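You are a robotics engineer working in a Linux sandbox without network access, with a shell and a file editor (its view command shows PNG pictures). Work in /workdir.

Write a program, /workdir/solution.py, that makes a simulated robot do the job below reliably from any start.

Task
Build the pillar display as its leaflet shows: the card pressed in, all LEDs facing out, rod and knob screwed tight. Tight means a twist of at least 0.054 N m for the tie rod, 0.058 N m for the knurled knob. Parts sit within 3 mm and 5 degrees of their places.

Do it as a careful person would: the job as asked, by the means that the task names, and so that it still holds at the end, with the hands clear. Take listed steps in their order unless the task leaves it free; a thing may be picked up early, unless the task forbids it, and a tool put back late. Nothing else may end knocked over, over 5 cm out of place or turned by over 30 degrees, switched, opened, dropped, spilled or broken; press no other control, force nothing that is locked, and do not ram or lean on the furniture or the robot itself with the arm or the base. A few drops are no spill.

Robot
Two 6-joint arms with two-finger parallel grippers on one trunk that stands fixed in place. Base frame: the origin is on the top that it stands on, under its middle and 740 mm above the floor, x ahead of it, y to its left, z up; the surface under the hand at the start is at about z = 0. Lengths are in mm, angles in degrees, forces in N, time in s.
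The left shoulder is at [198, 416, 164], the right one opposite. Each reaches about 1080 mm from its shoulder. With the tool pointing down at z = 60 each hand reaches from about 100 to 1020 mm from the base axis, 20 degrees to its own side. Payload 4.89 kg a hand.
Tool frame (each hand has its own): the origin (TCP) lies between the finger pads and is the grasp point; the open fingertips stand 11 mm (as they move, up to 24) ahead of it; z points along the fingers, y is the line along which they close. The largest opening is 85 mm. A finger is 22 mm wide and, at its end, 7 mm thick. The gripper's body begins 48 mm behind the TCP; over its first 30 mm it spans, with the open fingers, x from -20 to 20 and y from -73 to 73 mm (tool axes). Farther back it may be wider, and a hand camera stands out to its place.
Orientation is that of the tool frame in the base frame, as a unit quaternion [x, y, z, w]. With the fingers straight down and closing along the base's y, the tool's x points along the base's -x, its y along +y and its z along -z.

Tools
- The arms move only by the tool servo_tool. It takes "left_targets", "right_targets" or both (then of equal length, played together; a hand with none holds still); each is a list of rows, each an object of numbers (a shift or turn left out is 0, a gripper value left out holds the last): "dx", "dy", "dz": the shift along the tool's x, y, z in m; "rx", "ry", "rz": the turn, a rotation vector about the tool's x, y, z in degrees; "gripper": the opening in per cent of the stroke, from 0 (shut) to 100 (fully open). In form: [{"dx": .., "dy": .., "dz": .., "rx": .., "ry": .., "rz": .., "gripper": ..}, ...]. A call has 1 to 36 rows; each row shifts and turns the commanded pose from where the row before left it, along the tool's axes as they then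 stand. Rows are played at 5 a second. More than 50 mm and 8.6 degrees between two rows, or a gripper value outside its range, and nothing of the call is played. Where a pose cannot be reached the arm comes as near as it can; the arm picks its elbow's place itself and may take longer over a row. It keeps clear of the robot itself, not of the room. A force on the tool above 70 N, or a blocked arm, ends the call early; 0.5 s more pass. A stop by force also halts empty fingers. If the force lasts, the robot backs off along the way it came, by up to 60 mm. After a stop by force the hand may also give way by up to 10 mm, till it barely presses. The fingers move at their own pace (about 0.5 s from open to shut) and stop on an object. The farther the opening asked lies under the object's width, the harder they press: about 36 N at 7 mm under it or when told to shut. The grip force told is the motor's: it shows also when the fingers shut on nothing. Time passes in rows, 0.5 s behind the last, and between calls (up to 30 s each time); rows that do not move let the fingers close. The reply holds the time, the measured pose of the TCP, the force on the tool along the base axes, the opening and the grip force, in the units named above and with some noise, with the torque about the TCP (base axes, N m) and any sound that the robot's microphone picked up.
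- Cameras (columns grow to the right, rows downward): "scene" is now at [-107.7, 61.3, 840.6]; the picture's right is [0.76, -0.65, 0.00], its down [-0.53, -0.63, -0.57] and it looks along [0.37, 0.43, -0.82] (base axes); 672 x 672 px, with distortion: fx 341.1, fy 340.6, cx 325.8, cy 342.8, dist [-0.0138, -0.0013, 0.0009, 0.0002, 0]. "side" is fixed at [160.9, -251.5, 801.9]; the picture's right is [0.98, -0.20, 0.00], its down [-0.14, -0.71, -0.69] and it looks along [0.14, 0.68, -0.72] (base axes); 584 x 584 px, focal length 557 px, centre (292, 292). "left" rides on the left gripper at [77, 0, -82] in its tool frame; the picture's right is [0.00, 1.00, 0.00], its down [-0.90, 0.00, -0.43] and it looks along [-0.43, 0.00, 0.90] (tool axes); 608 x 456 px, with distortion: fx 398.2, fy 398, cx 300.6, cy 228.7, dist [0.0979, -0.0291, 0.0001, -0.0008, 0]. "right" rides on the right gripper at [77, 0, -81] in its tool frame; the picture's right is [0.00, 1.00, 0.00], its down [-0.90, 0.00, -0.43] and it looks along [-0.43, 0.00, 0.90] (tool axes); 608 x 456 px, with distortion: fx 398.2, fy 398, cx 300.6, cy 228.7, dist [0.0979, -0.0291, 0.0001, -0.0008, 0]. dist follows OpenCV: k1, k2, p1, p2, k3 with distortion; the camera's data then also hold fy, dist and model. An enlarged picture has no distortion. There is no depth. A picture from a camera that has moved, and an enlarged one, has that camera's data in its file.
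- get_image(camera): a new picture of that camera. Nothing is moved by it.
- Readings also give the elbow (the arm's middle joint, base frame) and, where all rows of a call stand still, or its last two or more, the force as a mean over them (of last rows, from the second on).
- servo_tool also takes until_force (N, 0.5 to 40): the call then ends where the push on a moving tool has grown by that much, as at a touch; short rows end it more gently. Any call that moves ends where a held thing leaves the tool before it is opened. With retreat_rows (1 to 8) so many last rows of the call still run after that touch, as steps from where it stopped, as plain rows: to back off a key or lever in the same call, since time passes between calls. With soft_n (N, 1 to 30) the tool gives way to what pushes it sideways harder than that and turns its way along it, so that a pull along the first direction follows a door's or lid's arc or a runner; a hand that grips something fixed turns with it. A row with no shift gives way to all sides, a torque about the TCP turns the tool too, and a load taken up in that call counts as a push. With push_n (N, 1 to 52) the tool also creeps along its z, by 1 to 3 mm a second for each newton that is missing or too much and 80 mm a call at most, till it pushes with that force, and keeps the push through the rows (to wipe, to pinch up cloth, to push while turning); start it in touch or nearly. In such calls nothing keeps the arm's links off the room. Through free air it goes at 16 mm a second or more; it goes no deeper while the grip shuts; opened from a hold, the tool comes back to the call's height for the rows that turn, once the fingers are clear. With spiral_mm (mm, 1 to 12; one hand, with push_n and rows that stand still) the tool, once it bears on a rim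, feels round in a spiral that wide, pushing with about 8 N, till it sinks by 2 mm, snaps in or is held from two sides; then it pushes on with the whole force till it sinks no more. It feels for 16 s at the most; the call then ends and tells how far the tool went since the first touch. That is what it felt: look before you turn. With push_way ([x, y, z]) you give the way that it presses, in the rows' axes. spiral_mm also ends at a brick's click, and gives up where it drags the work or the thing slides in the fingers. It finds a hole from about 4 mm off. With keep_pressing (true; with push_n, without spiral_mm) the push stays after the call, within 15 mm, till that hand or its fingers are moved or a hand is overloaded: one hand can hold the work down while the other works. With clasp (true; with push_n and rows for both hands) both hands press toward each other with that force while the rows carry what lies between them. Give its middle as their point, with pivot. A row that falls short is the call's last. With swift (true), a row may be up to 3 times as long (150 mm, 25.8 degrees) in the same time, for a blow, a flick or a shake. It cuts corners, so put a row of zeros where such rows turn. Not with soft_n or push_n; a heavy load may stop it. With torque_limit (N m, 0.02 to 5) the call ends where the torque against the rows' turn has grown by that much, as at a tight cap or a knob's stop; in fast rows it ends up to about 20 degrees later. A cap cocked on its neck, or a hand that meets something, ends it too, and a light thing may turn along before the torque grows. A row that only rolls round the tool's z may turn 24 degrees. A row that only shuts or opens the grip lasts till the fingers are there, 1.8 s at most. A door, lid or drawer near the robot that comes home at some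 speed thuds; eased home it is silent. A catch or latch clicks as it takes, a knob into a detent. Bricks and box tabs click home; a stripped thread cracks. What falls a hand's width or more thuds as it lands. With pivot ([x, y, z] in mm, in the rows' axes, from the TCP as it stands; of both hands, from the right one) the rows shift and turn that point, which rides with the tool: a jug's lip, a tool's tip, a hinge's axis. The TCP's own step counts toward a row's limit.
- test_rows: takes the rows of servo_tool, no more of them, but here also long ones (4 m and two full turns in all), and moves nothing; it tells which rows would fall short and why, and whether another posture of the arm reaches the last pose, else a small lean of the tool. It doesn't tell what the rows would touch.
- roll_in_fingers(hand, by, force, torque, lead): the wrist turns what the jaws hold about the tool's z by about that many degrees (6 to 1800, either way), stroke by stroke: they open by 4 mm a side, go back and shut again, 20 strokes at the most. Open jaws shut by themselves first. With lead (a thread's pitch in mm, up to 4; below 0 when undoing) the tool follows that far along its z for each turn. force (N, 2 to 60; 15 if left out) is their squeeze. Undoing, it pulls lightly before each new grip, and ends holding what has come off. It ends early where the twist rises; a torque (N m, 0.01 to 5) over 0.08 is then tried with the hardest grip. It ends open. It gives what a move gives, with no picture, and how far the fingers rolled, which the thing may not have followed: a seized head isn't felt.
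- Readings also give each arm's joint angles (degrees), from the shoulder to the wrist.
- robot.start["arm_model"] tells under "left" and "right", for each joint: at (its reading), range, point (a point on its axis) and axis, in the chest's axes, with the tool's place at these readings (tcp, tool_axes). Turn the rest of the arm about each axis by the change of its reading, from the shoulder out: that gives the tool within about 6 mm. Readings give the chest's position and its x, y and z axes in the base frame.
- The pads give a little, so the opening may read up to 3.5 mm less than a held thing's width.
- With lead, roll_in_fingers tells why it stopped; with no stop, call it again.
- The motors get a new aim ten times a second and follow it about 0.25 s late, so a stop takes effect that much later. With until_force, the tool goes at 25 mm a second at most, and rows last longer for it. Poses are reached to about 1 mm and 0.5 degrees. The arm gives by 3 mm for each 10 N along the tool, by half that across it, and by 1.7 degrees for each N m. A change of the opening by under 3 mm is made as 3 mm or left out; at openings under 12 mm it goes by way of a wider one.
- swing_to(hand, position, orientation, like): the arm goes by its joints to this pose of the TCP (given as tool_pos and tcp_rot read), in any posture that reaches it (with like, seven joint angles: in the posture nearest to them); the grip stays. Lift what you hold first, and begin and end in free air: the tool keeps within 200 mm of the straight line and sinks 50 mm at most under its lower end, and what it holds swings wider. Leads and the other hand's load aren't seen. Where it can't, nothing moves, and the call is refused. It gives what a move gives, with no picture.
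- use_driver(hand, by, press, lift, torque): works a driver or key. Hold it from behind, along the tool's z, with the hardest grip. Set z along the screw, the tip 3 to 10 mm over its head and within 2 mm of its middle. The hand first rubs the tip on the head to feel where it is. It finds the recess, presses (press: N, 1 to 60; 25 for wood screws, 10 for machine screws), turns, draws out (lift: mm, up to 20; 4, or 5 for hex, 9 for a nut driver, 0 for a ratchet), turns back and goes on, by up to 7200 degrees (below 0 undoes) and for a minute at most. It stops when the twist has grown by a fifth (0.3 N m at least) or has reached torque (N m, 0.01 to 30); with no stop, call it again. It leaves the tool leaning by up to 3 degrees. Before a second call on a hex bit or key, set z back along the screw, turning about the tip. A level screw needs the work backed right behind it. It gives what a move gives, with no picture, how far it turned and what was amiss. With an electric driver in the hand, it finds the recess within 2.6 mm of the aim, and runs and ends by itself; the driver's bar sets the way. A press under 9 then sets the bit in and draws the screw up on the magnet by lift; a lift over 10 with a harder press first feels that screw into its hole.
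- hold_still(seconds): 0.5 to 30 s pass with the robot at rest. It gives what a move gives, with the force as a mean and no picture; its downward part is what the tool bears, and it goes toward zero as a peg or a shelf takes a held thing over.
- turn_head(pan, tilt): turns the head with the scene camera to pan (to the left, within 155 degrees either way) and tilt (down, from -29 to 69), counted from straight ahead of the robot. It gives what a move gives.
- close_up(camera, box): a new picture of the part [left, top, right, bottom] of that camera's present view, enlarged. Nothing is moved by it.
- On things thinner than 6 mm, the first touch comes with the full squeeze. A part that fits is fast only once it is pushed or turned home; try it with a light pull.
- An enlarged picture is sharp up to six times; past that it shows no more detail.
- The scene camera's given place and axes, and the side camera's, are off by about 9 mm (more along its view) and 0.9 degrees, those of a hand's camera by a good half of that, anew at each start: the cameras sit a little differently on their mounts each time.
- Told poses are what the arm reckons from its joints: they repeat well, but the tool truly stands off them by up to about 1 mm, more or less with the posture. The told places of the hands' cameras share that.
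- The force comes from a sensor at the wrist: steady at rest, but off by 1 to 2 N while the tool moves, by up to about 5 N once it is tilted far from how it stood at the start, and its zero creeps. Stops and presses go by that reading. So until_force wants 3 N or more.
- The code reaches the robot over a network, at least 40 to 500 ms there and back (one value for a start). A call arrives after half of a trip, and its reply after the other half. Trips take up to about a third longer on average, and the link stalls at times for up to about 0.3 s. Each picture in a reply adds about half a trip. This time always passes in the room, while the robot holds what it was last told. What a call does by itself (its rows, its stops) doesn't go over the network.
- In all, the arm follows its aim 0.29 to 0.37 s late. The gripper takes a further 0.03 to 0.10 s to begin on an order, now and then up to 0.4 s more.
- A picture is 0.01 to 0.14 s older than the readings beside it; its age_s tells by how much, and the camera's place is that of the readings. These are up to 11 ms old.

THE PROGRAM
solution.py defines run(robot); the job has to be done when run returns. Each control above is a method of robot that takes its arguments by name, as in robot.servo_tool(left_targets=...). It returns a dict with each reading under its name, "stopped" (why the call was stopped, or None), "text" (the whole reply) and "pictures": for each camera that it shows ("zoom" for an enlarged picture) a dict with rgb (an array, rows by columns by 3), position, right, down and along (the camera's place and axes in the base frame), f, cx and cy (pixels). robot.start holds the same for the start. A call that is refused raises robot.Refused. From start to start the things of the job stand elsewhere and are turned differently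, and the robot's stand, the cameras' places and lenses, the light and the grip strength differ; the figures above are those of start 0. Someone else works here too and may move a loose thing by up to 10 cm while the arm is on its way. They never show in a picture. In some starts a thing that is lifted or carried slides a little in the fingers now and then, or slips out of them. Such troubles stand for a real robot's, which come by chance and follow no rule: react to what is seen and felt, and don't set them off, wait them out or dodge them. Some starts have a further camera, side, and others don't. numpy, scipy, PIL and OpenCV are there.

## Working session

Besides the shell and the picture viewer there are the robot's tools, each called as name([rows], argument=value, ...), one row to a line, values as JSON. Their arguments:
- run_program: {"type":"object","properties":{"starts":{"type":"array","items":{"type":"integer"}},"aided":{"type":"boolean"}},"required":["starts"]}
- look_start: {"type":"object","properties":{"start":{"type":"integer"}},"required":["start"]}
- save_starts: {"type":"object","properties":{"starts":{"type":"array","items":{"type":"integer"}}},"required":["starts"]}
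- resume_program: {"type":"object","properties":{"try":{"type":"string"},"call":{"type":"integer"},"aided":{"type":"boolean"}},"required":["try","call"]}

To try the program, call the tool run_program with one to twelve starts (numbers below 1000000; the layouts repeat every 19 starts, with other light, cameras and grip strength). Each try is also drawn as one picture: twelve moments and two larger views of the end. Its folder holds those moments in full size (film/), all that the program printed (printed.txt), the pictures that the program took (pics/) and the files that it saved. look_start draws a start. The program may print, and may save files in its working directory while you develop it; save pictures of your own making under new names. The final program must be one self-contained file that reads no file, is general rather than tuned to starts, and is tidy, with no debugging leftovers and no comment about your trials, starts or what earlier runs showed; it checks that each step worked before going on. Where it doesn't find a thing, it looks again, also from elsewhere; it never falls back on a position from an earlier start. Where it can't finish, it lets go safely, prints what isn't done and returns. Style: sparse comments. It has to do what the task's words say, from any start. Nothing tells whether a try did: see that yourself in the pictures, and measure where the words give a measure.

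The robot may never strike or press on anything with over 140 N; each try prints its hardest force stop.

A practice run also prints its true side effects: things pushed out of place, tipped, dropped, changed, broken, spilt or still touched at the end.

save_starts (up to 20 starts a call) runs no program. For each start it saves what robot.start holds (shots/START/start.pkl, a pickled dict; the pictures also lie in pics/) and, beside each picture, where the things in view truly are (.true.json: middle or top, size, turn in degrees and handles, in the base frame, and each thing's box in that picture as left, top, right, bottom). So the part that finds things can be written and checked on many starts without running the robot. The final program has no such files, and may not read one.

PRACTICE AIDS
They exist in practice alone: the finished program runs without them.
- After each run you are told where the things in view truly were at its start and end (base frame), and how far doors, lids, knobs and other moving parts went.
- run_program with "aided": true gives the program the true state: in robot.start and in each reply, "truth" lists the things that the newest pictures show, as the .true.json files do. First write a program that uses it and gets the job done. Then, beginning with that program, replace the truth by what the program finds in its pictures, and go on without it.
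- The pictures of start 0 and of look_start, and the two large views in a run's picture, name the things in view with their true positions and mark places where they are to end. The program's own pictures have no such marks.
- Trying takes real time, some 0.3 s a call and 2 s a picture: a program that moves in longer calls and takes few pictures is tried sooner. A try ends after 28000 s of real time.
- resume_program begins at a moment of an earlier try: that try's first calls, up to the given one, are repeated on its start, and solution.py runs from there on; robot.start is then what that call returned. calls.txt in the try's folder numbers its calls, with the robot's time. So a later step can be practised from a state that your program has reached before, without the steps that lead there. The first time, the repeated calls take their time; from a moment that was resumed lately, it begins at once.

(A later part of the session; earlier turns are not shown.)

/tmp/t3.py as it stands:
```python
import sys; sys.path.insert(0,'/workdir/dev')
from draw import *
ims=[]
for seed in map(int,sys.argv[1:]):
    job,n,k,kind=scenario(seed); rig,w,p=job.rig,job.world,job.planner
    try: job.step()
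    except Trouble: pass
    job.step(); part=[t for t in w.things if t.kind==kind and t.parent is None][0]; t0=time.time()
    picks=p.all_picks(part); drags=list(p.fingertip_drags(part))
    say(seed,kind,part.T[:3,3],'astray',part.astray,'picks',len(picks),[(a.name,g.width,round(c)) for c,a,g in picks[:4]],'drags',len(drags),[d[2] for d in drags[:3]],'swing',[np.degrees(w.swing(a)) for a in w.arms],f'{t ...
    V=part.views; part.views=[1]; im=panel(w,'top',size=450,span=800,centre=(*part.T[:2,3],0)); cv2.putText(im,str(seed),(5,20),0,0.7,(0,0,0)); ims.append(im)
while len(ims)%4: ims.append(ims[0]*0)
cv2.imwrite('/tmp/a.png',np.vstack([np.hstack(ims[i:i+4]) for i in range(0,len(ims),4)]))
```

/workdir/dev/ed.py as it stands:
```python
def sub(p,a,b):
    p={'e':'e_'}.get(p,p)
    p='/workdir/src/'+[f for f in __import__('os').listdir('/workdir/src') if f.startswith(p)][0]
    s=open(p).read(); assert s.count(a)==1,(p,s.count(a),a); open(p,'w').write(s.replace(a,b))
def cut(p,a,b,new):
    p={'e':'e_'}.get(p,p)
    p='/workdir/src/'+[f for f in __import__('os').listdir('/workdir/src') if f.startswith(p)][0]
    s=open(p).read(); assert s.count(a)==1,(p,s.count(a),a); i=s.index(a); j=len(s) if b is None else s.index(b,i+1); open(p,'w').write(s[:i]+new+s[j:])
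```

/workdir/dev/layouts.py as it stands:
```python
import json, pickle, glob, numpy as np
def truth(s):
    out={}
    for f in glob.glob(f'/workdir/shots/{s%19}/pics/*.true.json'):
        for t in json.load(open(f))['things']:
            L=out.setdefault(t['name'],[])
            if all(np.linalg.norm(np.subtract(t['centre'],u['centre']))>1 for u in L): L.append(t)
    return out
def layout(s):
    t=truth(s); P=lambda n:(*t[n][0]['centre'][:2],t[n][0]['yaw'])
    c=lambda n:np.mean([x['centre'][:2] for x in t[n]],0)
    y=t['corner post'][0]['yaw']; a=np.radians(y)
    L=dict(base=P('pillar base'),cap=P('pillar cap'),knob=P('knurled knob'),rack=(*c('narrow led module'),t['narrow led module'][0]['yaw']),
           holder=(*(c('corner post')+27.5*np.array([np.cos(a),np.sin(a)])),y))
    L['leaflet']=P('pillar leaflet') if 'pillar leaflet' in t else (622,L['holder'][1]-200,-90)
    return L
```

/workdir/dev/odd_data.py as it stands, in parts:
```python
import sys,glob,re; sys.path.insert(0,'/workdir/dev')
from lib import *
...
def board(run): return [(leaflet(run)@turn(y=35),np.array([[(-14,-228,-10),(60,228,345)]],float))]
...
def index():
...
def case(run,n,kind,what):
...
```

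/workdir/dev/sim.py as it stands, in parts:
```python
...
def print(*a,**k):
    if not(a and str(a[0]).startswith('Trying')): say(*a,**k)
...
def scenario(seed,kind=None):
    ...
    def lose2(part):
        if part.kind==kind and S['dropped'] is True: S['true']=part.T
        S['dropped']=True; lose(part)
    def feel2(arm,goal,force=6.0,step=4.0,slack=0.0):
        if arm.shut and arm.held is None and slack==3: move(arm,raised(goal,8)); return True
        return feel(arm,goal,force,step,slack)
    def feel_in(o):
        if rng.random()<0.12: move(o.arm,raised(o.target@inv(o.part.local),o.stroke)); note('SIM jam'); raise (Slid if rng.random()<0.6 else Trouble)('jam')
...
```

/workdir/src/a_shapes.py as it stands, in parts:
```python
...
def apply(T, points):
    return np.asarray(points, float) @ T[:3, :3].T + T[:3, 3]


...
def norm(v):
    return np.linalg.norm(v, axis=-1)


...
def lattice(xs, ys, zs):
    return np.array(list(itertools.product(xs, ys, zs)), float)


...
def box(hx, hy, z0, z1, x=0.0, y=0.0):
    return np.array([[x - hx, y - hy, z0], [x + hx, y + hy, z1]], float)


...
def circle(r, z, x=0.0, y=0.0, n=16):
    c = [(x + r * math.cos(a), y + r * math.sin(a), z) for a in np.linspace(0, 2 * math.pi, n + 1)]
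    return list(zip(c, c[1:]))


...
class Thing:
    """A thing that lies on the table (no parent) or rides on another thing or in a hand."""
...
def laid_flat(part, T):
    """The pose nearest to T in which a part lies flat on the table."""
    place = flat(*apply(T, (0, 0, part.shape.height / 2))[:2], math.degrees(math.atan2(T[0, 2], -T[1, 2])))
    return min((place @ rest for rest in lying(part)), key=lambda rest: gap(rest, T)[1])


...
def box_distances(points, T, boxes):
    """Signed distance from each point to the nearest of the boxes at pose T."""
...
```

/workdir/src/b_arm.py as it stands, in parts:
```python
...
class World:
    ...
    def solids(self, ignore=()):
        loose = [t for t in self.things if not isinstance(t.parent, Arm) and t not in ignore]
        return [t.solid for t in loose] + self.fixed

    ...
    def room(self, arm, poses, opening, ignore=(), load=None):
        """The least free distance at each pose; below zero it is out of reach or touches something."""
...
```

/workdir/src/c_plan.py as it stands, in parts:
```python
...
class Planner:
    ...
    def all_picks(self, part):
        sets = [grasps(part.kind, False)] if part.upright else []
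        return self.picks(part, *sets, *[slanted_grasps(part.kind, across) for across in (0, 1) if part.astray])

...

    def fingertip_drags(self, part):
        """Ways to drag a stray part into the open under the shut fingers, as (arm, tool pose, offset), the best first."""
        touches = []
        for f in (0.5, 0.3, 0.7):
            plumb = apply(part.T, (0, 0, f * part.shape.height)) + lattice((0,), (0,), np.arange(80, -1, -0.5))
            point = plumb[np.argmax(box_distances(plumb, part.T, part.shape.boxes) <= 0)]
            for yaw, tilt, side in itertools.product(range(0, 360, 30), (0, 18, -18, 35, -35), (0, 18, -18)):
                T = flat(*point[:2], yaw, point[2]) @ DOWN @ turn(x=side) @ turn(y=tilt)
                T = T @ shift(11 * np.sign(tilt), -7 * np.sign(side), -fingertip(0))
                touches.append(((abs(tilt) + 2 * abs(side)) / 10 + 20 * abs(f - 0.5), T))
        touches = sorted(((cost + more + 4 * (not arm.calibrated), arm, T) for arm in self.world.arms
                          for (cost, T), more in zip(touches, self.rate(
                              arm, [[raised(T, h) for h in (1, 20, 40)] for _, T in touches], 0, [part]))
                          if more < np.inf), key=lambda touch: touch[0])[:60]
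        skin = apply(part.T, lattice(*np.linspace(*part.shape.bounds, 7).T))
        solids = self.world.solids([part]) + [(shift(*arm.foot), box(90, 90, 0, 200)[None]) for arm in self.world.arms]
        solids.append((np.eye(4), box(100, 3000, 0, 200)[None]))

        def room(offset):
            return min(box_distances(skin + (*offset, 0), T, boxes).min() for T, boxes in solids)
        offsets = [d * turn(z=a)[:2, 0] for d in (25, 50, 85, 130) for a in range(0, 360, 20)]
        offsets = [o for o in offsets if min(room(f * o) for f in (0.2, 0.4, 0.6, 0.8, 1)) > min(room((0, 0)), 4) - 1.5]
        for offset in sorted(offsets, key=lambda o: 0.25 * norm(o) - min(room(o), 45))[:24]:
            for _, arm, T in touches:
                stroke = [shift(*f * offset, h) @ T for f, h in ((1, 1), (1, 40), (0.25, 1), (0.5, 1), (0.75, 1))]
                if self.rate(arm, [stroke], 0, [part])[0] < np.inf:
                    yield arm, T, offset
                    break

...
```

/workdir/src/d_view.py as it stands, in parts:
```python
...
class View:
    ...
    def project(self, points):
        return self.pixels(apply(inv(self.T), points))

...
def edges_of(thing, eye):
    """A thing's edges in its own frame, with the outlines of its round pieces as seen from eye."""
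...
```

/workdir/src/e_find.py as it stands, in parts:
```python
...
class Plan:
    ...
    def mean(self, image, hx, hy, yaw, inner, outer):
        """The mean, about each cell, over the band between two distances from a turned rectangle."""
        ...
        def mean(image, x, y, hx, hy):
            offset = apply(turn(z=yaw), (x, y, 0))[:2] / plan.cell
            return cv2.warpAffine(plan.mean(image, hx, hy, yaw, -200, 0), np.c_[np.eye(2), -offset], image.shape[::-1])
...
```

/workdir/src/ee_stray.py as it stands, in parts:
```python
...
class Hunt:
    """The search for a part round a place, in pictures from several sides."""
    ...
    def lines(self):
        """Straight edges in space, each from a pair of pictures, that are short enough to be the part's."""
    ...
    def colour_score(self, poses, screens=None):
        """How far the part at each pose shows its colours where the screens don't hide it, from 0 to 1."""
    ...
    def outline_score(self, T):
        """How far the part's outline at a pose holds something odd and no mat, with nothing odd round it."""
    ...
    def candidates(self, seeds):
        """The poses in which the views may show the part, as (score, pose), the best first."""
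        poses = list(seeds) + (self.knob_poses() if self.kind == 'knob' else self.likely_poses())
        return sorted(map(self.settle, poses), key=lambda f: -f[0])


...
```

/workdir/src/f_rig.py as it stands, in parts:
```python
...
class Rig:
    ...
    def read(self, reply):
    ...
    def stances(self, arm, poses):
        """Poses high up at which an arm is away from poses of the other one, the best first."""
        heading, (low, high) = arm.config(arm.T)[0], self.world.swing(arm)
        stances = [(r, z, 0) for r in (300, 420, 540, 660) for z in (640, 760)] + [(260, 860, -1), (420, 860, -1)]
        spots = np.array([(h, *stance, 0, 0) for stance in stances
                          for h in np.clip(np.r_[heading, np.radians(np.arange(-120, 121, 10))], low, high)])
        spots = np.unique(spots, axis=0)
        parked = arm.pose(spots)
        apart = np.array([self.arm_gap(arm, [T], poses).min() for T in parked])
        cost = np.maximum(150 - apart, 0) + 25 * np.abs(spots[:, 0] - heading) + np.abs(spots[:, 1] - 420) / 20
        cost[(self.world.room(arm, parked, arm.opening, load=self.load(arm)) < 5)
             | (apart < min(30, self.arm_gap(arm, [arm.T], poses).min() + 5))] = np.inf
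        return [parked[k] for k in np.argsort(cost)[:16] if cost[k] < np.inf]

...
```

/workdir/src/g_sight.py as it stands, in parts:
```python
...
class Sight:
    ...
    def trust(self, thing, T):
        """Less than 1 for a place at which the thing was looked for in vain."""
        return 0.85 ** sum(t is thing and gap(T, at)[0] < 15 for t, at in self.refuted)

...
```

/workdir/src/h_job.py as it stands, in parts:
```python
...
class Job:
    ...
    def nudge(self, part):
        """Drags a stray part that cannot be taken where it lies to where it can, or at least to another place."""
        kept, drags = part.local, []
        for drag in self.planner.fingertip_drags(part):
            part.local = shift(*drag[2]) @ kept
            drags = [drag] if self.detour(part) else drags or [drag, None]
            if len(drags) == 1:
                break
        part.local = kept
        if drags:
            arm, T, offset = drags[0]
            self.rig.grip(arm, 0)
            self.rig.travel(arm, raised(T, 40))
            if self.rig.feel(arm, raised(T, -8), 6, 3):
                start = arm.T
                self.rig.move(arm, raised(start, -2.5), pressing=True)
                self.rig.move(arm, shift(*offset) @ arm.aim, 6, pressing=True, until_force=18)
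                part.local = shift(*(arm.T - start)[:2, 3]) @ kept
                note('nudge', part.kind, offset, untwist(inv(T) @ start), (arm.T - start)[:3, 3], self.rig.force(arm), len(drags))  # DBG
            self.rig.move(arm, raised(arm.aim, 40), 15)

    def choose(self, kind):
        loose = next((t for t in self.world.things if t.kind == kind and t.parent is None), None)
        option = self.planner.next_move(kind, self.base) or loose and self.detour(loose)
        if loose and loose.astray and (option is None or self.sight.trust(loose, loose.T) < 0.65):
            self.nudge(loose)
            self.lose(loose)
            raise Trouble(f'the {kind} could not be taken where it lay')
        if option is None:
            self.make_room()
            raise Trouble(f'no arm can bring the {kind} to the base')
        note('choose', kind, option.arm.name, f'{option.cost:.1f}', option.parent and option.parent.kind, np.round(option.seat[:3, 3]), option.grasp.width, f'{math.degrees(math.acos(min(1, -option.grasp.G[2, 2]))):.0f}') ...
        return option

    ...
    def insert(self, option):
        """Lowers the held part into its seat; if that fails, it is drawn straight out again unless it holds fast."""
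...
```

View /tmp/a.png

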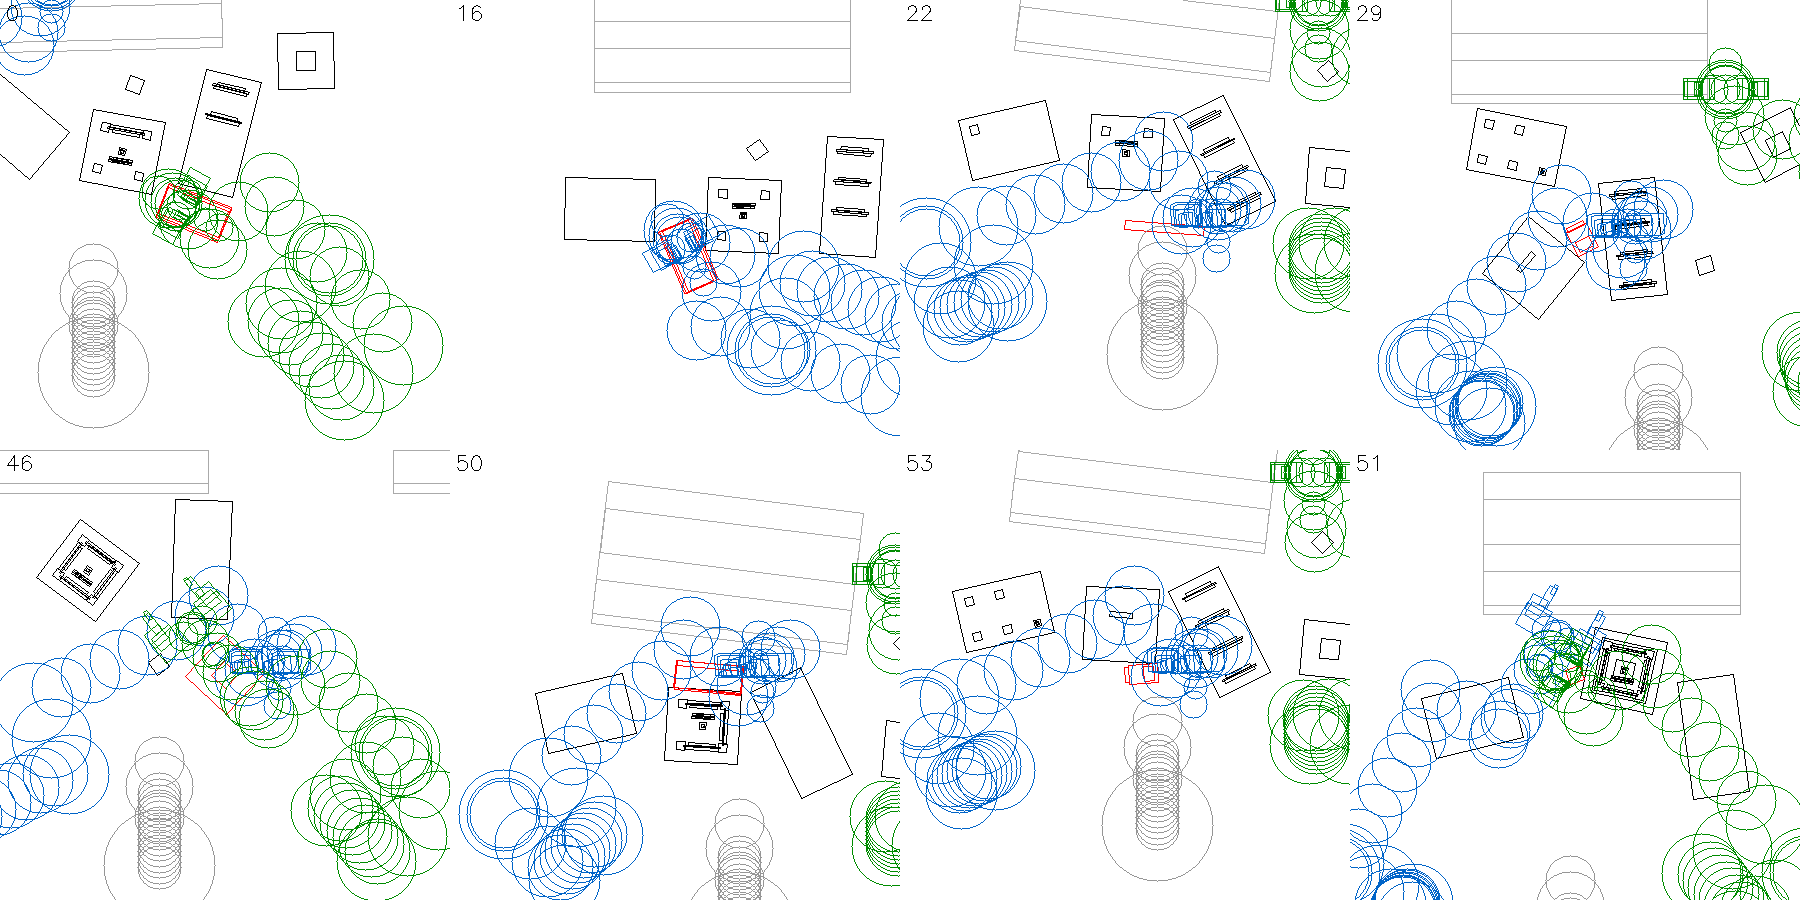

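```bash
cd /workdir; export OMP_NUM_THREADS=1 OPENBLAS_NUM_THREADS=1; python3 - <<'E'
import sys; sys.path.insert(0,'dev')
from ed import *
s=open('dev/sim.py').read()
s=s.replace("arm.held is None and slack==3","arm.held is None and step==3")
s=s.replace("S['true']=part.T\n","""
            S['true']=part.T
            if part.kind not in('cap','knob') and abs(part.T[2,2])<0.8:
                T=laid_flat(part,part.T); P=apply(T,lattice(*np.linspace(*part.shape.bounds,7).T))
                if min(box_distances(P,A,b).min() for A,b in w.solids([part]))>-1: S['true']=T
""")
open('dev/sim.py','w').write(s)
sub('h', """        if loose and loose.astray and (option is None or self.sight.trust(loose, loose.T) < 0.65):
""", """        if loose and (option is None and (loose.astray or not self.planner.all_picks(loose))
                      or loose.astray and self.sight.trust(loose, loose.T) < 0.65):
""")
sub('f', "        cost = np.maximum(150 - apart, 0) + 25 * np.abs(spots[:, 0] - heading) + np.abs(spots[:, 1] - 420) / 20\n",
"""        cost = np.maximum(150 - apart, 0) + 25 * np.abs(spots[:, 0] - heading) + np.abs(spots[:, 1] - 420) / 20
        cost += np.maximum(-parked[:, 0, 3], 0) / 4
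""")
E
for s in 0 16 22 29 50 53 51; do timeout 200 python3 dev/sim.py $s $((s+1)) v 2>&1 | cut -c1-170 | grep -v "not found$" | head -16; done
```

```text
   1 choose module right 6.6 base [ 0. 38. 34.] 13 22
   1 SIM drop module flat [ 144. -179.] d5
   1 trouble sim
   7 nudge module [13. 22.] [-0. -0.  0. -0.  0. -0.] [13. 22. -3.] [0. 0. 0.] 2
   7 trouble the module could not be taken where it lay
   10 nudge module [ -4. -25.] [-0.  0.  0. -0. -0. -0.] [ -4. -25.  -3.] [0. 0. 0.] 2
   10 trouble the module could not be taken where it lay
   14 nudge module [ 4. 25.] [-0.  0.  0. -0.  0.  0.] [ 4. 25. -3.] [0. 0. 0.] 2
   14 trouble the module could not be taken where it lay
   17 nudge module [ -4. -25.] [-0.  0.  0. -0. -0. -0.] [ -4. -25.  -3.] [0. 0. 0.] 2
   17 trouble the module could not be taken where it lay
   21 nudge module [ 4. 25.] [ 0.  0.  0. -0. -0.  0.] [ 4. 25. -3.] [0. 0. 0.] 2
   21 trouble the module could not be taken where it lay
   24 nudge module [ -4. -25.] [-0.  0.  0. -0. -0.  0.] [ -4. -25.  -3.] [0. 0. 0.] 2
   24 trouble the module could not be taken where it lay
   28 nudge module [ 4. 25.] [ 0.  0.  0. -0. -0.  0.] [ 4. 25. -3.] [0. 0. 0.] 2
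   0 choose module left 6.5 base [ 0. 38. 34.] 13 22
   1 SIM drop module flat [228. 568.] d0
   1 trouble sim
   5 nudge module [-25.   0.] [ 0.  0. -0.  0. -0.  0.] [-25.   0.  -2.] [0. 0. 0.] 1
   5 trouble the module could not be taken where it lay
   8 choose module left 65.3 None [440. 570.   6.] 66 115
   11 choose module right 42.7 None [440. 390.   0.] 66 65
   17 choose module left 4.9 base [ 0. 38. 34.] 13 22
   17 choose module left 8.1 base [-38.   0.  34.] 13 22
16 L10 k6 module flat [228. 568.] d0 ok 17s steps 5 {'the module could not be taken where it lay': 1}
   0 choose post left 2.5 base [ 38. -38.  14.] 15 15
   1 SIM drop post flat [85. -4.] d34
   1 trouble sim
   3 trouble the post could not be taken where it lay
   5 trouble the post could not be taken where it lay
   8 trouble the post could not be taken where it lay
   10 trouble the post could not be taken where it lay
   13 trouble the post could not be taken where it lay
22 L14 k4 post flat [85. -4.] d34 FAIL the fallen post was not found 56s steps 1 {'the post could not be taken where it lay': 5, 'the fallen post was not found': 4}
   0 choose card left 2.9 base [ 0. 17. 36.] 7 22
   1 SIM drop card lean [281. 136.] d1
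   1 trouble sim
   4 nudge card [47. 17.] [-0. -0. -0. -0.  0.  0.] [47. 17. -2.] [0. 0. 0.] 1
   4 trouble the card could not be taken where it lay
   5 choose card left 36.3 base [ 0. 17. 36.] 40 65
   6 choose rod left 0.6 base [ 0.  0. 26.] 12 0
29 L17 k0 card lean [281. 136.] d1 ok 6s steps 3 {'the card could not be taken where it lay': 1}
   1 choose module left 8.3 base [-38.   0.  34.] 13 16
   2 SIM drop module lean [299.  55.] d2
   2 trouble sim
   12 nudge module [38. 32.] [ 0.  0. -0. -0. -0.  0.] [38. 32. -2.] [0. 0. 0.] 1
   12 trouble the module could not be taken where it lay
   20 nudge module [-12.  22.] [ 0. -0.  0.  0.  0. -0.] [-13.  22.  -3.] [0. 0. 0.] 1
   20 trouble the module could not be taken where it lay
   22 choose module left 29.0 rack [ 0. 81.  4.] 66 65
   24 choose module left 8.3 base [-38.   0.  34.] 13 16
   25 choose cap left 1.3 base [  0.   0. 148.] 34 14
50 L14 k9 module lean [299.  55.] d2 ok 26s steps 4 {'the module could not be taken where it lay': 2}
   0 choose card left 2.8 base [ 0. 17. 36.] 7 22
   1 SIM drop card lean [132.  28.] d0
   1 trouble sim
   6 nudge card [ -4. -25.] [ 0.  0. -0.  0.  0.  0.] [ -4. -25.  -2.] [0. 0. 0.] 2
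   6 trouble the card could not be taken where it lay
   8 trouble the card could not be taken where it lay
   10 trouble the card could not be taken where it lay
   12 trouble the card could not be taken where it lay
   15 trouble the card could not be taken where it lay
53 L14 k0 card lean [132.  28.] d0 FAIL the fallen card was not found 50s steps 1 {'the card could not be taken where it lay': 5, 'the fallen card was not found': 4}
   1 choose knob right 3.3 base [  0.   0. 174.] 28 0
   2 SIM drop knob up [410.  -8.] d0
   2 trouble sim
   5 nudge knob [25. 43.] [ 0. -0. -0.  0.  0. -0.] [25. 43. -2.] [0. 0. 0.] 1
   5 trouble the knob could not be taken where it lay
   6 choose knob right 3.3 base [  0.   0. 174.] 28 0
51 L7 k11 knob up [410.  -8.] d0 ok 6s steps 2 {'the knob could not be taken where it lay': 1}
```

```bash
sed -n 35,200p /tmp/h_all.txt | cut -c1-130
```

```text
35 44 38 post near [0] | 0.69 d1.1 a0.1 | 0.54 d24.4 a0.1 | top  6s
35 44 41 post far [0] | 0.68 d1.1 a0.4 | 0.47 d11.5 a0.5 | top  4s
35 44 42 post near [0] | 0.77 d0.9 a0.3 | 0.58 d9.3 a0.1 | top  5s
35 44 101 module far [0] | 0.59 d0.7 a0.7 | 0.41 d14.9 a10.0 | top  9s
35 44 102 module near [0] | 0.43 d0.7 a0.1 | 0.27 d8.5 a5.8 | top  9s
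35 48 28 rod far [8] | 0.54 d1.8 a0.3 | 0.43 d7.7 a0.7 | top  4s
35 48 29 rod near [8] | 0.69 d1.5 a0.4 | 0.27 d8.6 a0.2 | top  4s
35 48 67 module far [0] | 0.50 d1.1 a0.5 | 0.43 d15.1 a14.2 | top  8s
35 48 68 module near [0] | 0.46 d1.2 a0.4 | 0.33 d14.3 a13.3 | top  9s
35 48 89 module far [0] | 0.46 d1.4 a0.9 | 0.17 d8.5 a3.6 | top  9s
35 48 90 module near [0] | 0.23 d1.2 a0.2 | 0.18 d147.5 a89.6 | top  9s
35 48 135 cap far [0] | 0.79 d1.9 a0.7 | 0.22 d4.7 a20.6 | top  5s
35 48 136 cap near [0] | 0.80 d1.3 a0.2 | 0.17 d9.2 a26.3 | top  5s
36 49 20 card far [90] | 0.81 d0.9 a1.5 | 0.33 d4.2 a21.4 | top  6s
36 49 21 card near [90] | 0.54 d0.4 a2.2 | 0.27 d7.0 a0.7 | top  5s
36 55 13 card far [90] | 0.73 d0.6 a0.0 | 0.58 d1.6 a12.0 | top  6s
36 55 14 card near [90] | 0.71 d0.5 a0.0 | 0.28 d7.1 a0.0 | top  7s
36 56 12 card far [90] | 0.71 d2.4 a0.0 | 0.48 d10.0 a10.5 | top  7s
36 56 13 card near [90] | 0.67 d1.4 a0.0 | 0.25 d5.4 a18.4 | top  6s
37 49 23 card far [90] | 0.34 d1.7 a1.1 | 0.22 d7.7 a3.9 | top  3s
37 49 24 card near [90] | 0.38 d0.8 a0.2 | 0.12 d14.8 a85.7 | top  7s
37 54 20 card far [175] | 0.37 d0.8 a0.8 | 0.27 d8.6 a6.3 | top  6s
37 54 21 card near [175] | 0.41 d0.9 a0.2 | 0.21 d16.7 a11.7 | top  6s
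37 55 15 card far [180] | 0.29 d1.4 a0.5 | 0.11 d179.3 a89.8 | top  5s
37 55 16 card near [180] | - | 0.09 d246.2 a85.6 | top 0.09 d246.2 a85.6 4s
37 55 17 card far [180] | 0.38 d1.7 a0.5 | 0.09 d10.5 a4.6 | top  3s
37 55 18 card near [180] | 0.43 d1.2 a0.4 | 0.05 d9.3 a4.7 | top  3s
37 56 24 rod far [95] | 0.50 d3.3 a0.1 | 0.44 d12.2 a0.9 | top  5s
37 56 25 rod near [95] | 0.53 d2.3 a0.6 | 0.49 d24.4 a2.7 | top  5s
38 64 25 rod far [8] | 0.63 d0.8 a0.2 | 0.50 d7.1 a0.4 | top  4s
38 64 26 rod near [8] | 0.74 d0.6 a0.3 | 0.35 d7.5 a0.3 | top  4s
38 71 43 post far [0] | 0.41 d3.3 a0.1 | 0.38 d23.9 a0.5 | top  5s
38 71 44 post near [0] | 0.41 d3.1 a1.8 | 0.43 d19.6 a0.1 | top 0.43 d19.6 a0.1 5s
38 74 87 module far [0] | 0.62 d0.7 a0.6 | 0.41 d14.7 a9.9 | top  8s
38 74 88 module near [0] | 0.43 d0.6 a0.2 | 0.26 d14.7 a9.9 | top  9s
38 74 100 cap far [0] | 0.82 d0.8 a0.2 | 0.29 d14.8 a22.3 | top  5s
38 74 101 cap near [0] | 0.83 d0.7 a0.4 | 0.25 d9.3 a13.9 | top  5s
40 78 43 post far [0] | 0.63 d0.7 a0.2 | 0.39 d8.2 a0.8 | top  5s
40 78 44 post near [0] | 0.62 d1.1 a0.2 | 0.37 d7.1 a0.1 | top  5s
42 78 16 cap far [0] | 0.73 d0.8 a0.8 | 0.23 d9.5 a29.5 | top  5s
42 78 17 cap near [0] | 0.85 d0.5 a0.3 | 0.35 d6.8 a10.4 | top  6s
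42 78 18 cap far [0] | 0.84 d0.2 a0.3 | 0.81 d13.9 a9.7 | top  6s
42 78 19 cap near [0] | 0.84 d0.6 a0.5 | 0.79 d13.6 a9.4 | top  6s
42 78 20 cap far [0] | 0.78 d0.7 a0.5 | 0.39 d1.5 a10.9 | top  6s
42 78 21 cap near [0] | 0.81 d0.3 a0.1 | 0.32 d2.4 a14.2 | top  6s
42 80 16 cap far [] | - | 0.64 d99.0 a99.0 | top 0.64 d99.0 a99.0 6s
42 96 6 cap far [155] | 0.79 d0.4 a0.4 | 0.58 d13.6 a8.5 | top  5s
42 96 7 cap near [155] | 0.79 d0.1 a0.5 | 0.57 d14.1 a8.8 | top  5s
42 98 10 cap far [0] | 0.62 d1.6 a0.6 | 0.29 d9.9 a13.9 | top  7s
42 98 11 cap near [0] | 0.76 d1.0 a0.3 | 0.31 d7.0 a10.4 | top  6s
42 98 12 cap far [6] | 0.66 d1.2 a1.5 | 0.65 d15.1 a10.8 | top  6s
42 98 13 cap near [6] | 0.77 d0.5 a0.6 | 0.74 d14.1 a9.9 | top  6s
43 58 11 card far [90] | 0.74 d1.0 a0.0 | 0.39 d7.3 a12.9 | top  7s
43 58 12 card near [90] | 0.60 d0.6 a0.0 | 0.21 d11.8 a16.0 | top  6s
43 58 33 card far [90] | 0.77 d1.2 a0.0 | 0.25 d9.8 a33.2 | top  6s
43 58 34 card near [90] | 0.67 d1.0 a0.0 | 0.29 d3.4 a18.9 | top  5s
43 68 15 card far [1] | 0.42 d2.3 a3.0 | 0.27 d13.0 a88.3 | top  6s
43 68 16 card near [1] | 0.55 d0.6 a0.5 | 0.35 d13.6 a88.9 | top  7s
43 68 46 post far [0] | 0.78 d0.6 a0.0 | 0.43 d8.5 a0.3 | top  5s
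43 68 47 post near [0] | 0.71 d0.6 a0.1 | 0.43 d10.7 a0.1 | top  5s
43 71 13 card far [90] | 0.73 d1.6 a1.0 | 0.36 d9.3 a16.7 | top  6s
43 71 14 card near [90] | 0.60 d0.7 a0.4 | 0.30 d5.8 a18.7 | top  6s
43 71 19 card far [90] | 0.74 d0.6 a0.0 | 0.27 d10.5 a33.5 | top  6s
43 71 20 card near [90] | 0.55 d0.5 a0.0 | 0.30 d3.6 a18.0 | top  6s
43 71 22 card far [90] | 0.77 d0.8 a0.0 | 0.29 d6.8 a27.4 | top  6s
```

```bash
cd /workdir; export OMP_NUM_THREADS=1 OPENBLAS_NUM_THREADS=1; python3 - <<'E'
import sys; sys.path.insert(0,'dev')
from ed import *
sub('c', "        for f in (0.5, 0.3, 0.7):\n            plumb", "        for f in (0.5, 0.3, 0.7, 0.1, 0.9)[:5 if part.shape.height > 100 else 3]:\n            plumb")
sub('c', "        solids.append((np.eye(4), box(100, 3000, 0, 200)[None]))\n", "        solids.append((np.eye(4), np.array([box(10, 3000, 0, 200), box(110, 75, 0, 200)])))\n")
sub('c', "    def fingertip_drags(self, part):", "    def fingertip_drags(self, part, visited):")
sub('c', "        for offset in sorted(offsets, key=lambda o: 0.25 * norm(o) - min(room(o), 45))[:24]:\n",
"""        offsets = [o for o in offsets if all(norm(part.T[:2, 3] + o - T[:2, 3]) > 15 for T in visited)]
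        for offset in sorted(offsets, key=lambda o: 0.25 * norm(o) - min(room(o), 45))[:32]:
""")
sub('h', "self.planner.fingertip_drags(part):", "self.planner.fingertip_drags(part, [T for thing, T in self.sight.refuted if thing is part]):")
E
sed -i 's/p.fingertip_drags(part)/p.fingertip_drags(part,[])/' /tmp/t3.py
for s in 0 22 53; do timeout 200 python3 dev/sim.py $s $((s+1)) v 2>&1 | cut -c1-170 | grep -v "not found$" | head -16; done; sed -n 101,200p /tmp/h_all.txt | cut -c1-130
```

```text
   1 choose module right 6.6 base [ 0. 38. 34.] 13 22
   1 SIM drop module flat [ 144. -179.] d5
   1 trouble sim
   6 nudge module [-25.   0.] [-0. -0.  0. -0.  0. -0.] [-25.  -0.  -3.] [0. 0. 0.] 1
   6 trouble the module could not be taken where it lay
   9 choose module right 32.6 None [132.  28.   0.] 66 65
   11 choose module right 7.3 base [ 0. 38. 34.] 13 16
   12 choose module right 6.5 base [-38.   0.  34.] 13 22
0 L16 k7 module flat [ 144. -179.] d5 ok 12s steps 4 {'the module could not be taken where it lay': 1}
   0 choose post left 2.5 base [ 38. -38.  14.] 15 15
   1 SIM drop post flat [85. -4.] d34
   1 trouble sim
   3 trouble the post could not be taken where it lay
   6 trouble the post could not be taken where it lay
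   8 trouble the post could not be taken where it lay
   10 trouble the post could not be taken where it lay
   13 trouble the post could not be taken where it lay
22 L14 k4 post flat [85. -4.] d34 FAIL the fallen post was not found 53s steps 1 {'the post could not be taken where it lay': 5, 'the fallen post was not found': 4}
   0 choose card left 2.8 base [ 0. 17. 36.] 7 22
   1 SIM drop card lean [132.  28.] d0
   1 trouble sim
   3 trouble the card could not be taken where it lay
   5 trouble the card could not be taken where it lay
   8 trouble the card could not be taken where it lay
   10 trouble the card could not be taken where it lay
   12 trouble the card could not be taken where it lay
53 L14 k0 card lean [132.  28.] d0 FAIL the fallen card was not found 48s steps 1 {'the card could not be taken where it lay': 5, 'the fallen card was not found': 4}
43 71 46 post far [0] | 0.69 d0.7 a0.1 | 0.39 d12.0 a0.6 | top  5s
43 71 47 post near [0] | 0.81 d0.3 a0.1 | 0.44 d15.3 a0.1 | top  5s
43 71 65 post far [0] | 0.65 d0.8 a0.0 | 0.51 d9.3 a1.0 | top  6s
43 71 66 post near [0] | 0.73 d0.5 a0.2 | 0.39 d7.6 a0.5 | top  5s
43 71 99 module far [90] | 0.53 d1.6 a0.6 | 0.36 d7.2 a11.0 | top  8s
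43 71 100 module near [90] | 0.55 d1.3 a0.8 | 0.24 d7.9 a7.8 | top  9s
43 71 101 module far [90] | 0.54 d1.5 a0.4 | 0.35 d7.9 a9.5 | top  8s
43 71 102 module near [90] | 0.49 d1.2 a0.8 | 0.26 d9.3 a9.7 | top  9s
43 71 103 module far [90, 0] | 0.32 d0.8 a0.6 | 0.34 d7.8 a13.7 | top 0.34 d7.8 a13.7 9s
43 71 104 module near [90, 0] | 0.00 d1.4 a1.5 | 0.29 d12.5 a8.1 | top 0.29 d12.5 a8.1 9s
43 71 111 module far [90, 0] | 0.00 d0.6 a0.7 | 0.38 d9.3 a7.4 | top 0.38 d9.3 a7.4 8s
43 71 112 module near [90, 0] | 0.15 d3.4 a2.4 | 0.21 d9.3 a5.9 | top 0.24 d5.5 a2.6 10s
43 71 114 module far [90, 0] | 0.29 d1.3 a1.4 | 0.31 d10.8 a7.5 | top 0.33 d6.3 a6.1 9s
43 71 115 module near [90, 0] | 0.24 d2.2 a4.2 | 0.27 d9.0 a6.1 | top 0.32 d4.2 a3.8 10s
43 71 125 module far [90, 0] | 0.55 d1.4 a0.9 | 0.34 d13.3 a16.3 | top  9s
43 71 126 module near [90, 0] | 0.49 d0.5 a0.7 | 0.29 d12.0 a7.9 | top  10s
43 71 130 module far [90, 0] | 0.58 d1.6 a0.0 | 0.30 d12.1 a12.4 | top  10s
```

```bash
cd /workdir; export OMP_NUM_THREADS=1 OPENBLAS_NUM_THREADS=1; cat > dev/hunt_show.py <<'E'
import sys; sys.path.insert(0,'/workdir/dev')
from odd_data import *
cv2.setNumThreads(1); rows=[]
for key in sys.argv[1:]:
    c=[c for c in index() if f'{c[0][1:3]}_{c[0][-2:]}_{c[1]}'==key][0]; views,th,tr,cc,seeds=case(*c); kind=c[2]; part=Thing(kind,np.eye(4))
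    H=Hunt(views,part,cc,th,board(c[0])); R=H.candidates(seeds); s,T=R[0]; ims=[]
    print(key,f'{s:.2f}',apply(T,part.shape.bounds.mean(0)),[(t['centre'],t['tilt']) for t in tr],'colour %.2f outline %.2f'%(H.colour_score(T[None],H.screens)[0],H.outline_score(T)))
    for v in views[:3]:
        im=lines(v,apply(T,edges_of(Thing(kind,T),v.T[:3,3])),gain=1.6)
        for t in th:
            if t.kind in('module','rack','base','holder'): lines(v,apply(t.T,t.shape.edges[:12]),im,(255,0,255))
        for t in tr: cv2.circle(im,tuple(v.project(np.array(t['centre'])).astype(int)),4,(255,0,0),-1)
        ims.append(cv2.resize(im,(560,420)))
    rows.append(np.hstack(ims+[ims[0]*0]*(3-len(ims))))
cv2.imwrite('/tmp/a.png',np.vstack(rows)[...,::-1])
E
python3 dev/hunt_show.py 43_71_104 43_71_115 35_48_90; grep -v " spot \| cal \| orient " runs/043_start71/log.txt | sed -n 180,213p | cut -c1-170
```

```text
43_71_104 0.29 [186.29 -96.    34.13] [([184.0, -94.0, 22.0], 90), ([307.0, -86.0, 64.0], 0)] colour 0.88 outline 0.80
43_71_115 0.29 [308.74 -88.72  67.84] [([189.0, -95.0, 23.0], 90), ([309.0, -89.0, 64.0], 0)] colour 0.95 outline 0.74
35_48_90 0.23 [510.14 284.16  60.23] [([510.0, 283.0, 60.0], 0)] colour 0.57 outline 0.67
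1095 far module [251. -10.] 0.61 0.59 0.59 #99
1122 near module 0.65 TRUE [-0.7 -1.  -0.4] tilt 90 #100
1122 found module None True 0 [196.28 -29.3   21.18  62.85 -65.88 -26.52] TRUE [-0.7 -1.  -0.4] tilt 90
1169 nudge module [ 38.3  -32.14] [ 0.21  0.82 -4.9   0.11  0.11  0.11] [ 4.  -3.4  0.9] [-0.3 -0.5  0. ] 1
1171 trouble the module could not be taken where it lay
1188 far module [200. -33.] 0.59 0.58 0.58 #101
1215 near module 0.61 TRUE [-0.8 -0.8 -0.4] tilt 90 #102
1215 found module None True 0 [203.19 -35.21  23.06  59.9  -68.16 -22.6 ] TRUE [-0.8 -0.8 -0.4] tilt 90
1264 nudge module [ 38.3  -32.14] [ 0.02  0.85 -5.51  0.11 -0.11 -0.  ] [ 36.4 -30.9   1.3] [-8.79  5.35  8.83] 1
1265 trouble the module could not be taken where it lay
1282 far module [240. -66.] 0.45 0.42 0.42 #103
1313 near module 0.38 TRUE [ 9.4 -8.4 -0.5] tilt 90 #104
1313 found module None True 0 [ 139.38 -133.48   34.27   14.67   97.74   72.47] TRUE [ 9.4 -8.4 -0.5] tilt 90
1313 choose module right 30.6 None [ 78. 105.   0.] 66 45
1362 eye right 5 [ 1.52 -0.24 -6.08 -0.32  0.44 -0.11  0.46 -0.4  -0.24 -0.28] 0.29
1362 eye right 5 [ 1.52 -0.52 -5.62 -0.36  0.44 -0.12 -0.    0.   -0.12  0.02] 0.28
1362 eye right 5 [ 1.51 -0.53 -5.61 -0.36  0.44 -0.13  0.   -0.   -0.13  0.01] 0.28
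1375 pin2 module 0.36 [ 0.09  0.14 -0.1   0.17 -0.08  0.04] TRUE [-9.4 -8.4  0.5] tilt 90 n=123 s=0.31 [ 0.21  0.14 -0.05  0.    0.    0.  ] #110
1382 seize module False 50.4 [ 0.86  0.36  0.26  0.05  0.09 -0.07] [-2.69  1.57 -0.11]
1386 trouble the fingers missed the module
1410 far module [233. -59.] 0.53 0.44 0.42 #111
1461 near module 0.37 TRUE [-0.1 -0.3 -0.6] tilt 0 #112
1461 found module None True 24 [306.79 -86.86   3.39  -0.24   0.28 -51.63] TRUE [ 0.1 -0.3  0.6] tilt 0
1461 choose module right 15.4 rack [-0. 27.  4.] 66 25
1479 pin2 module 0.36 [ 0.2   0.24 -0.96  0.25 -0.2   0.04] TRUE [ 0.1 -0.3  0.6] tilt 0 n=127 s=0.77 [-0.32 -0.31  1.76  0.    0.    0.  ] #113
1487 seize module False 66.4 [-0.27 -0.04  0.48 -0.29  0.11 -0.07] [ 0.4  -1.18  0.96]
1488 dropped module [306.27 -87.    44.97]
1492 trouble the module left the fingers
1520 far module [306. -87.] 0.44 0.43 0.40 #114
1573 near module 0.38 TRUE [0.5 0.2 0.7] tilt 0 #115
1573 found module None True 24 [308.41 -88.9    3.33  -0.2    0.09 -51.65] TRUE [0.5 0.2 0.7] tilt 0
1573 choose module right 14.8 rack [-0. 27.  4.] 66 25
1590 pin2 module 0.34 [ 0.07  0.09 -1.22  0.23 -0.11 -0.21] TRUE [0.5 0.2 0.7] tilt 0 n=128 s=0.81 [-0.19 -0.36  1.8   0.    0.    0.  ] #116
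1597 seize module False 66.4 [ 0.18  0.27  0.53  0.12 -0.08 -0.07] [ 0.29 -0.41  0.29]
```

View /tmp/a.png

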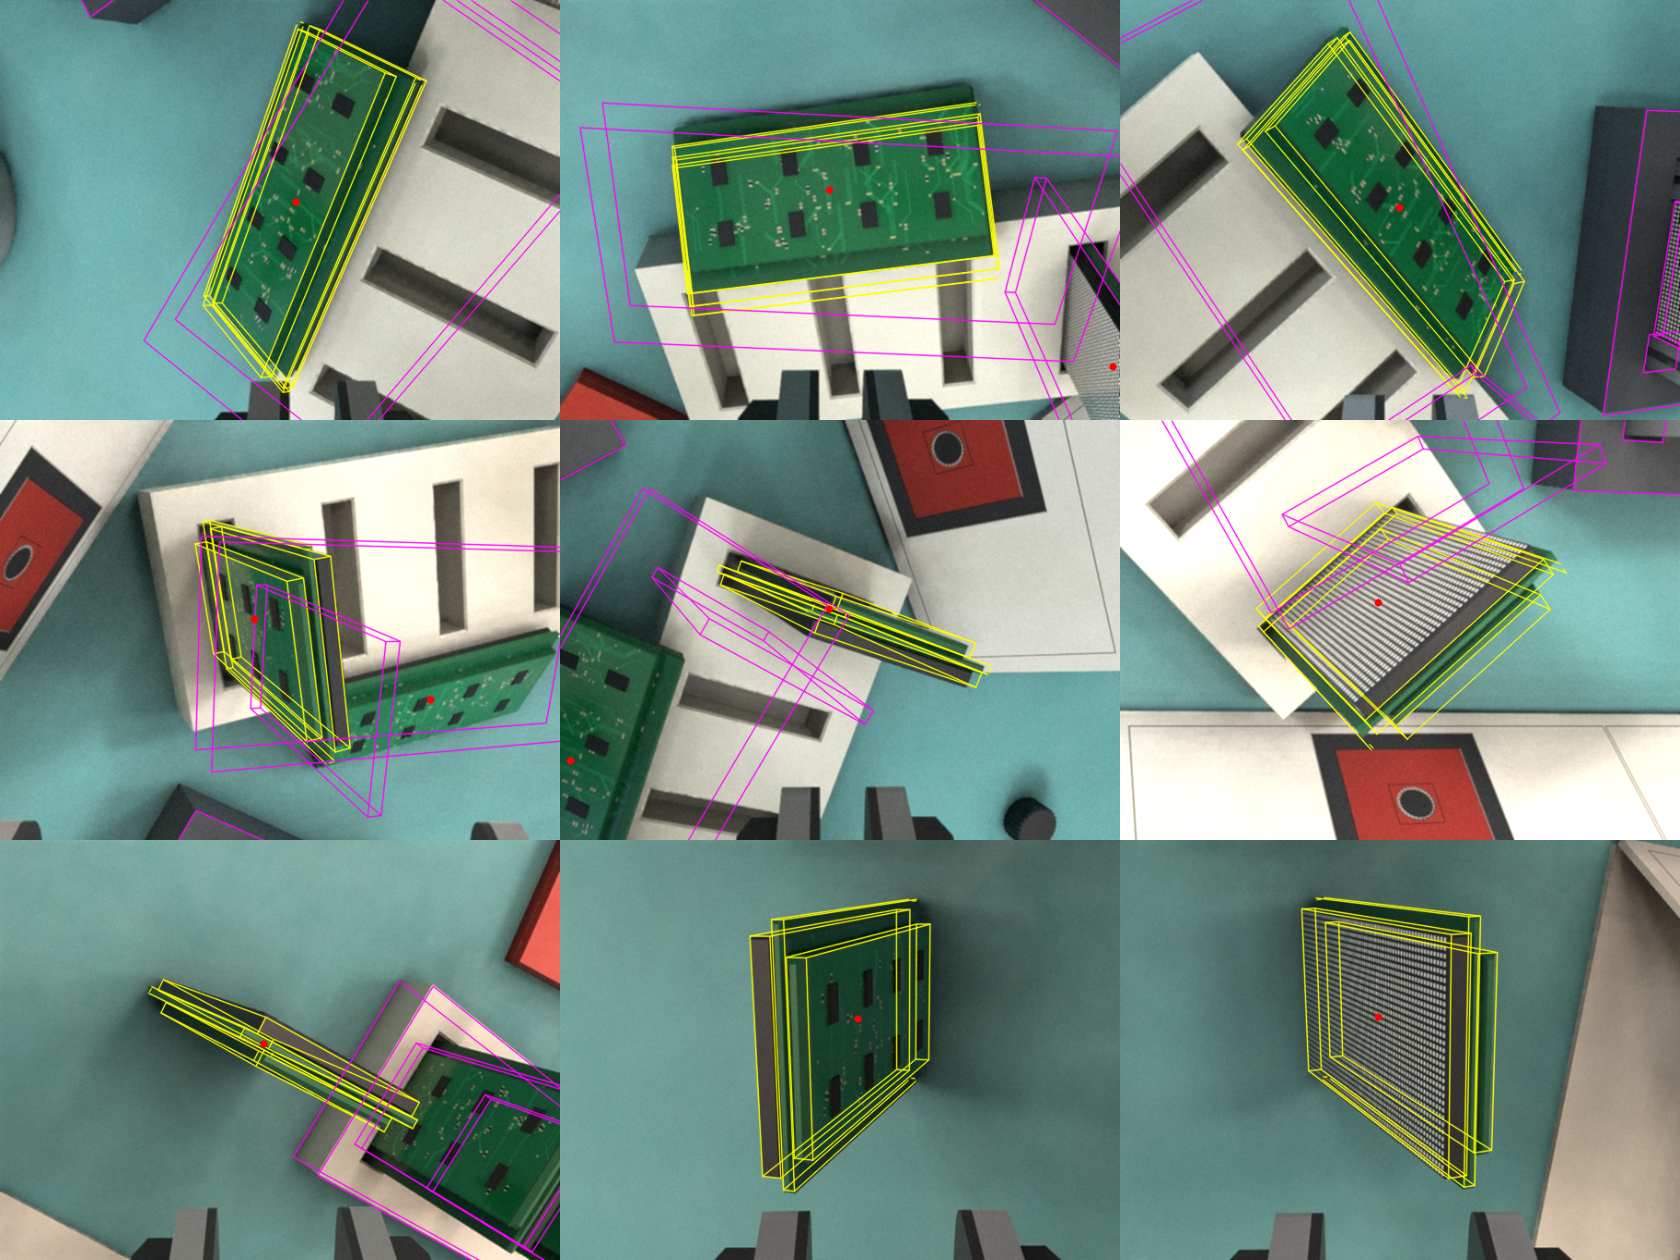

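```bash
cd /workdir; export OMP_NUM_THREADS=1 OPENBLAS_NUM_THREADS=1; python3 dev/hunt_show.py 37_55_16 38_71_44 34_52_58 34_51_58;  sed -n 118,200p /tmp/h_all.txt | cut -c1-130
```

```text
37_55_16 0.09 [458.58 294.39  56.66] [([418.0, 53.0, 30.0], 180)] colour 0.17 outline 0.50
38_71_44 0.44 [206.87 265.92  75.68] [([208.0, 266.0, 75.0], 0)] colour 1.00 outline 1.00
34_52_58 0.48 [123.04 265.9   17.03] [([252.0, 283.0, 99.0], 0)] colour 1.00 outline 0.93
34_51_58 0.59 [384.99 407.43  13.73] [([382.0, 414.0, 8.0], 90), ([454.0, 228.0, 67.0], 64)] colour 1.00 outline 0.99
43 71 131 module near [90, 0] | 0.56 d0.5 a0.0 | 0.20 d8.0 a11.9 | top  10s
43 71 172 module far [90, 0] | 0.61 d1.6 a0.0 | 0.14 d169.3 a35.1 | top  9s
43 71 173 module near [90, 0] | 0.51 d0.7 a0.0 | 0.28 d9.1 a7.7 | top  8s
43 78 17 card far [90] | 0.81 d0.9 a0.0 | 0.36 d4.3 a10.7 | top  7s
43 78 18 card near [90] | 0.52 d0.7 a0.0 | 0.28 d3.8 a18.5 | top  8s
43 78 25 card far [90] | 0.80 d0.6 a0.0 | 0.28 d9.6 a14.6 | top  6s
43 78 26 card near [90] | 0.56 d0.6 a0.0 | 0.21 d10.8 a29.9 | top  7s
43 78 39 rod far [90] | 0.33 d1.2 a0.0 | 0.31 d27.1 a0.0 | top  5s
43 78 40 rod near [90] | 0.48 d0.4 a0.0 | 0.49 d26.7 a0.0 | top 0.49 d26.7 a0.0 7s
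```

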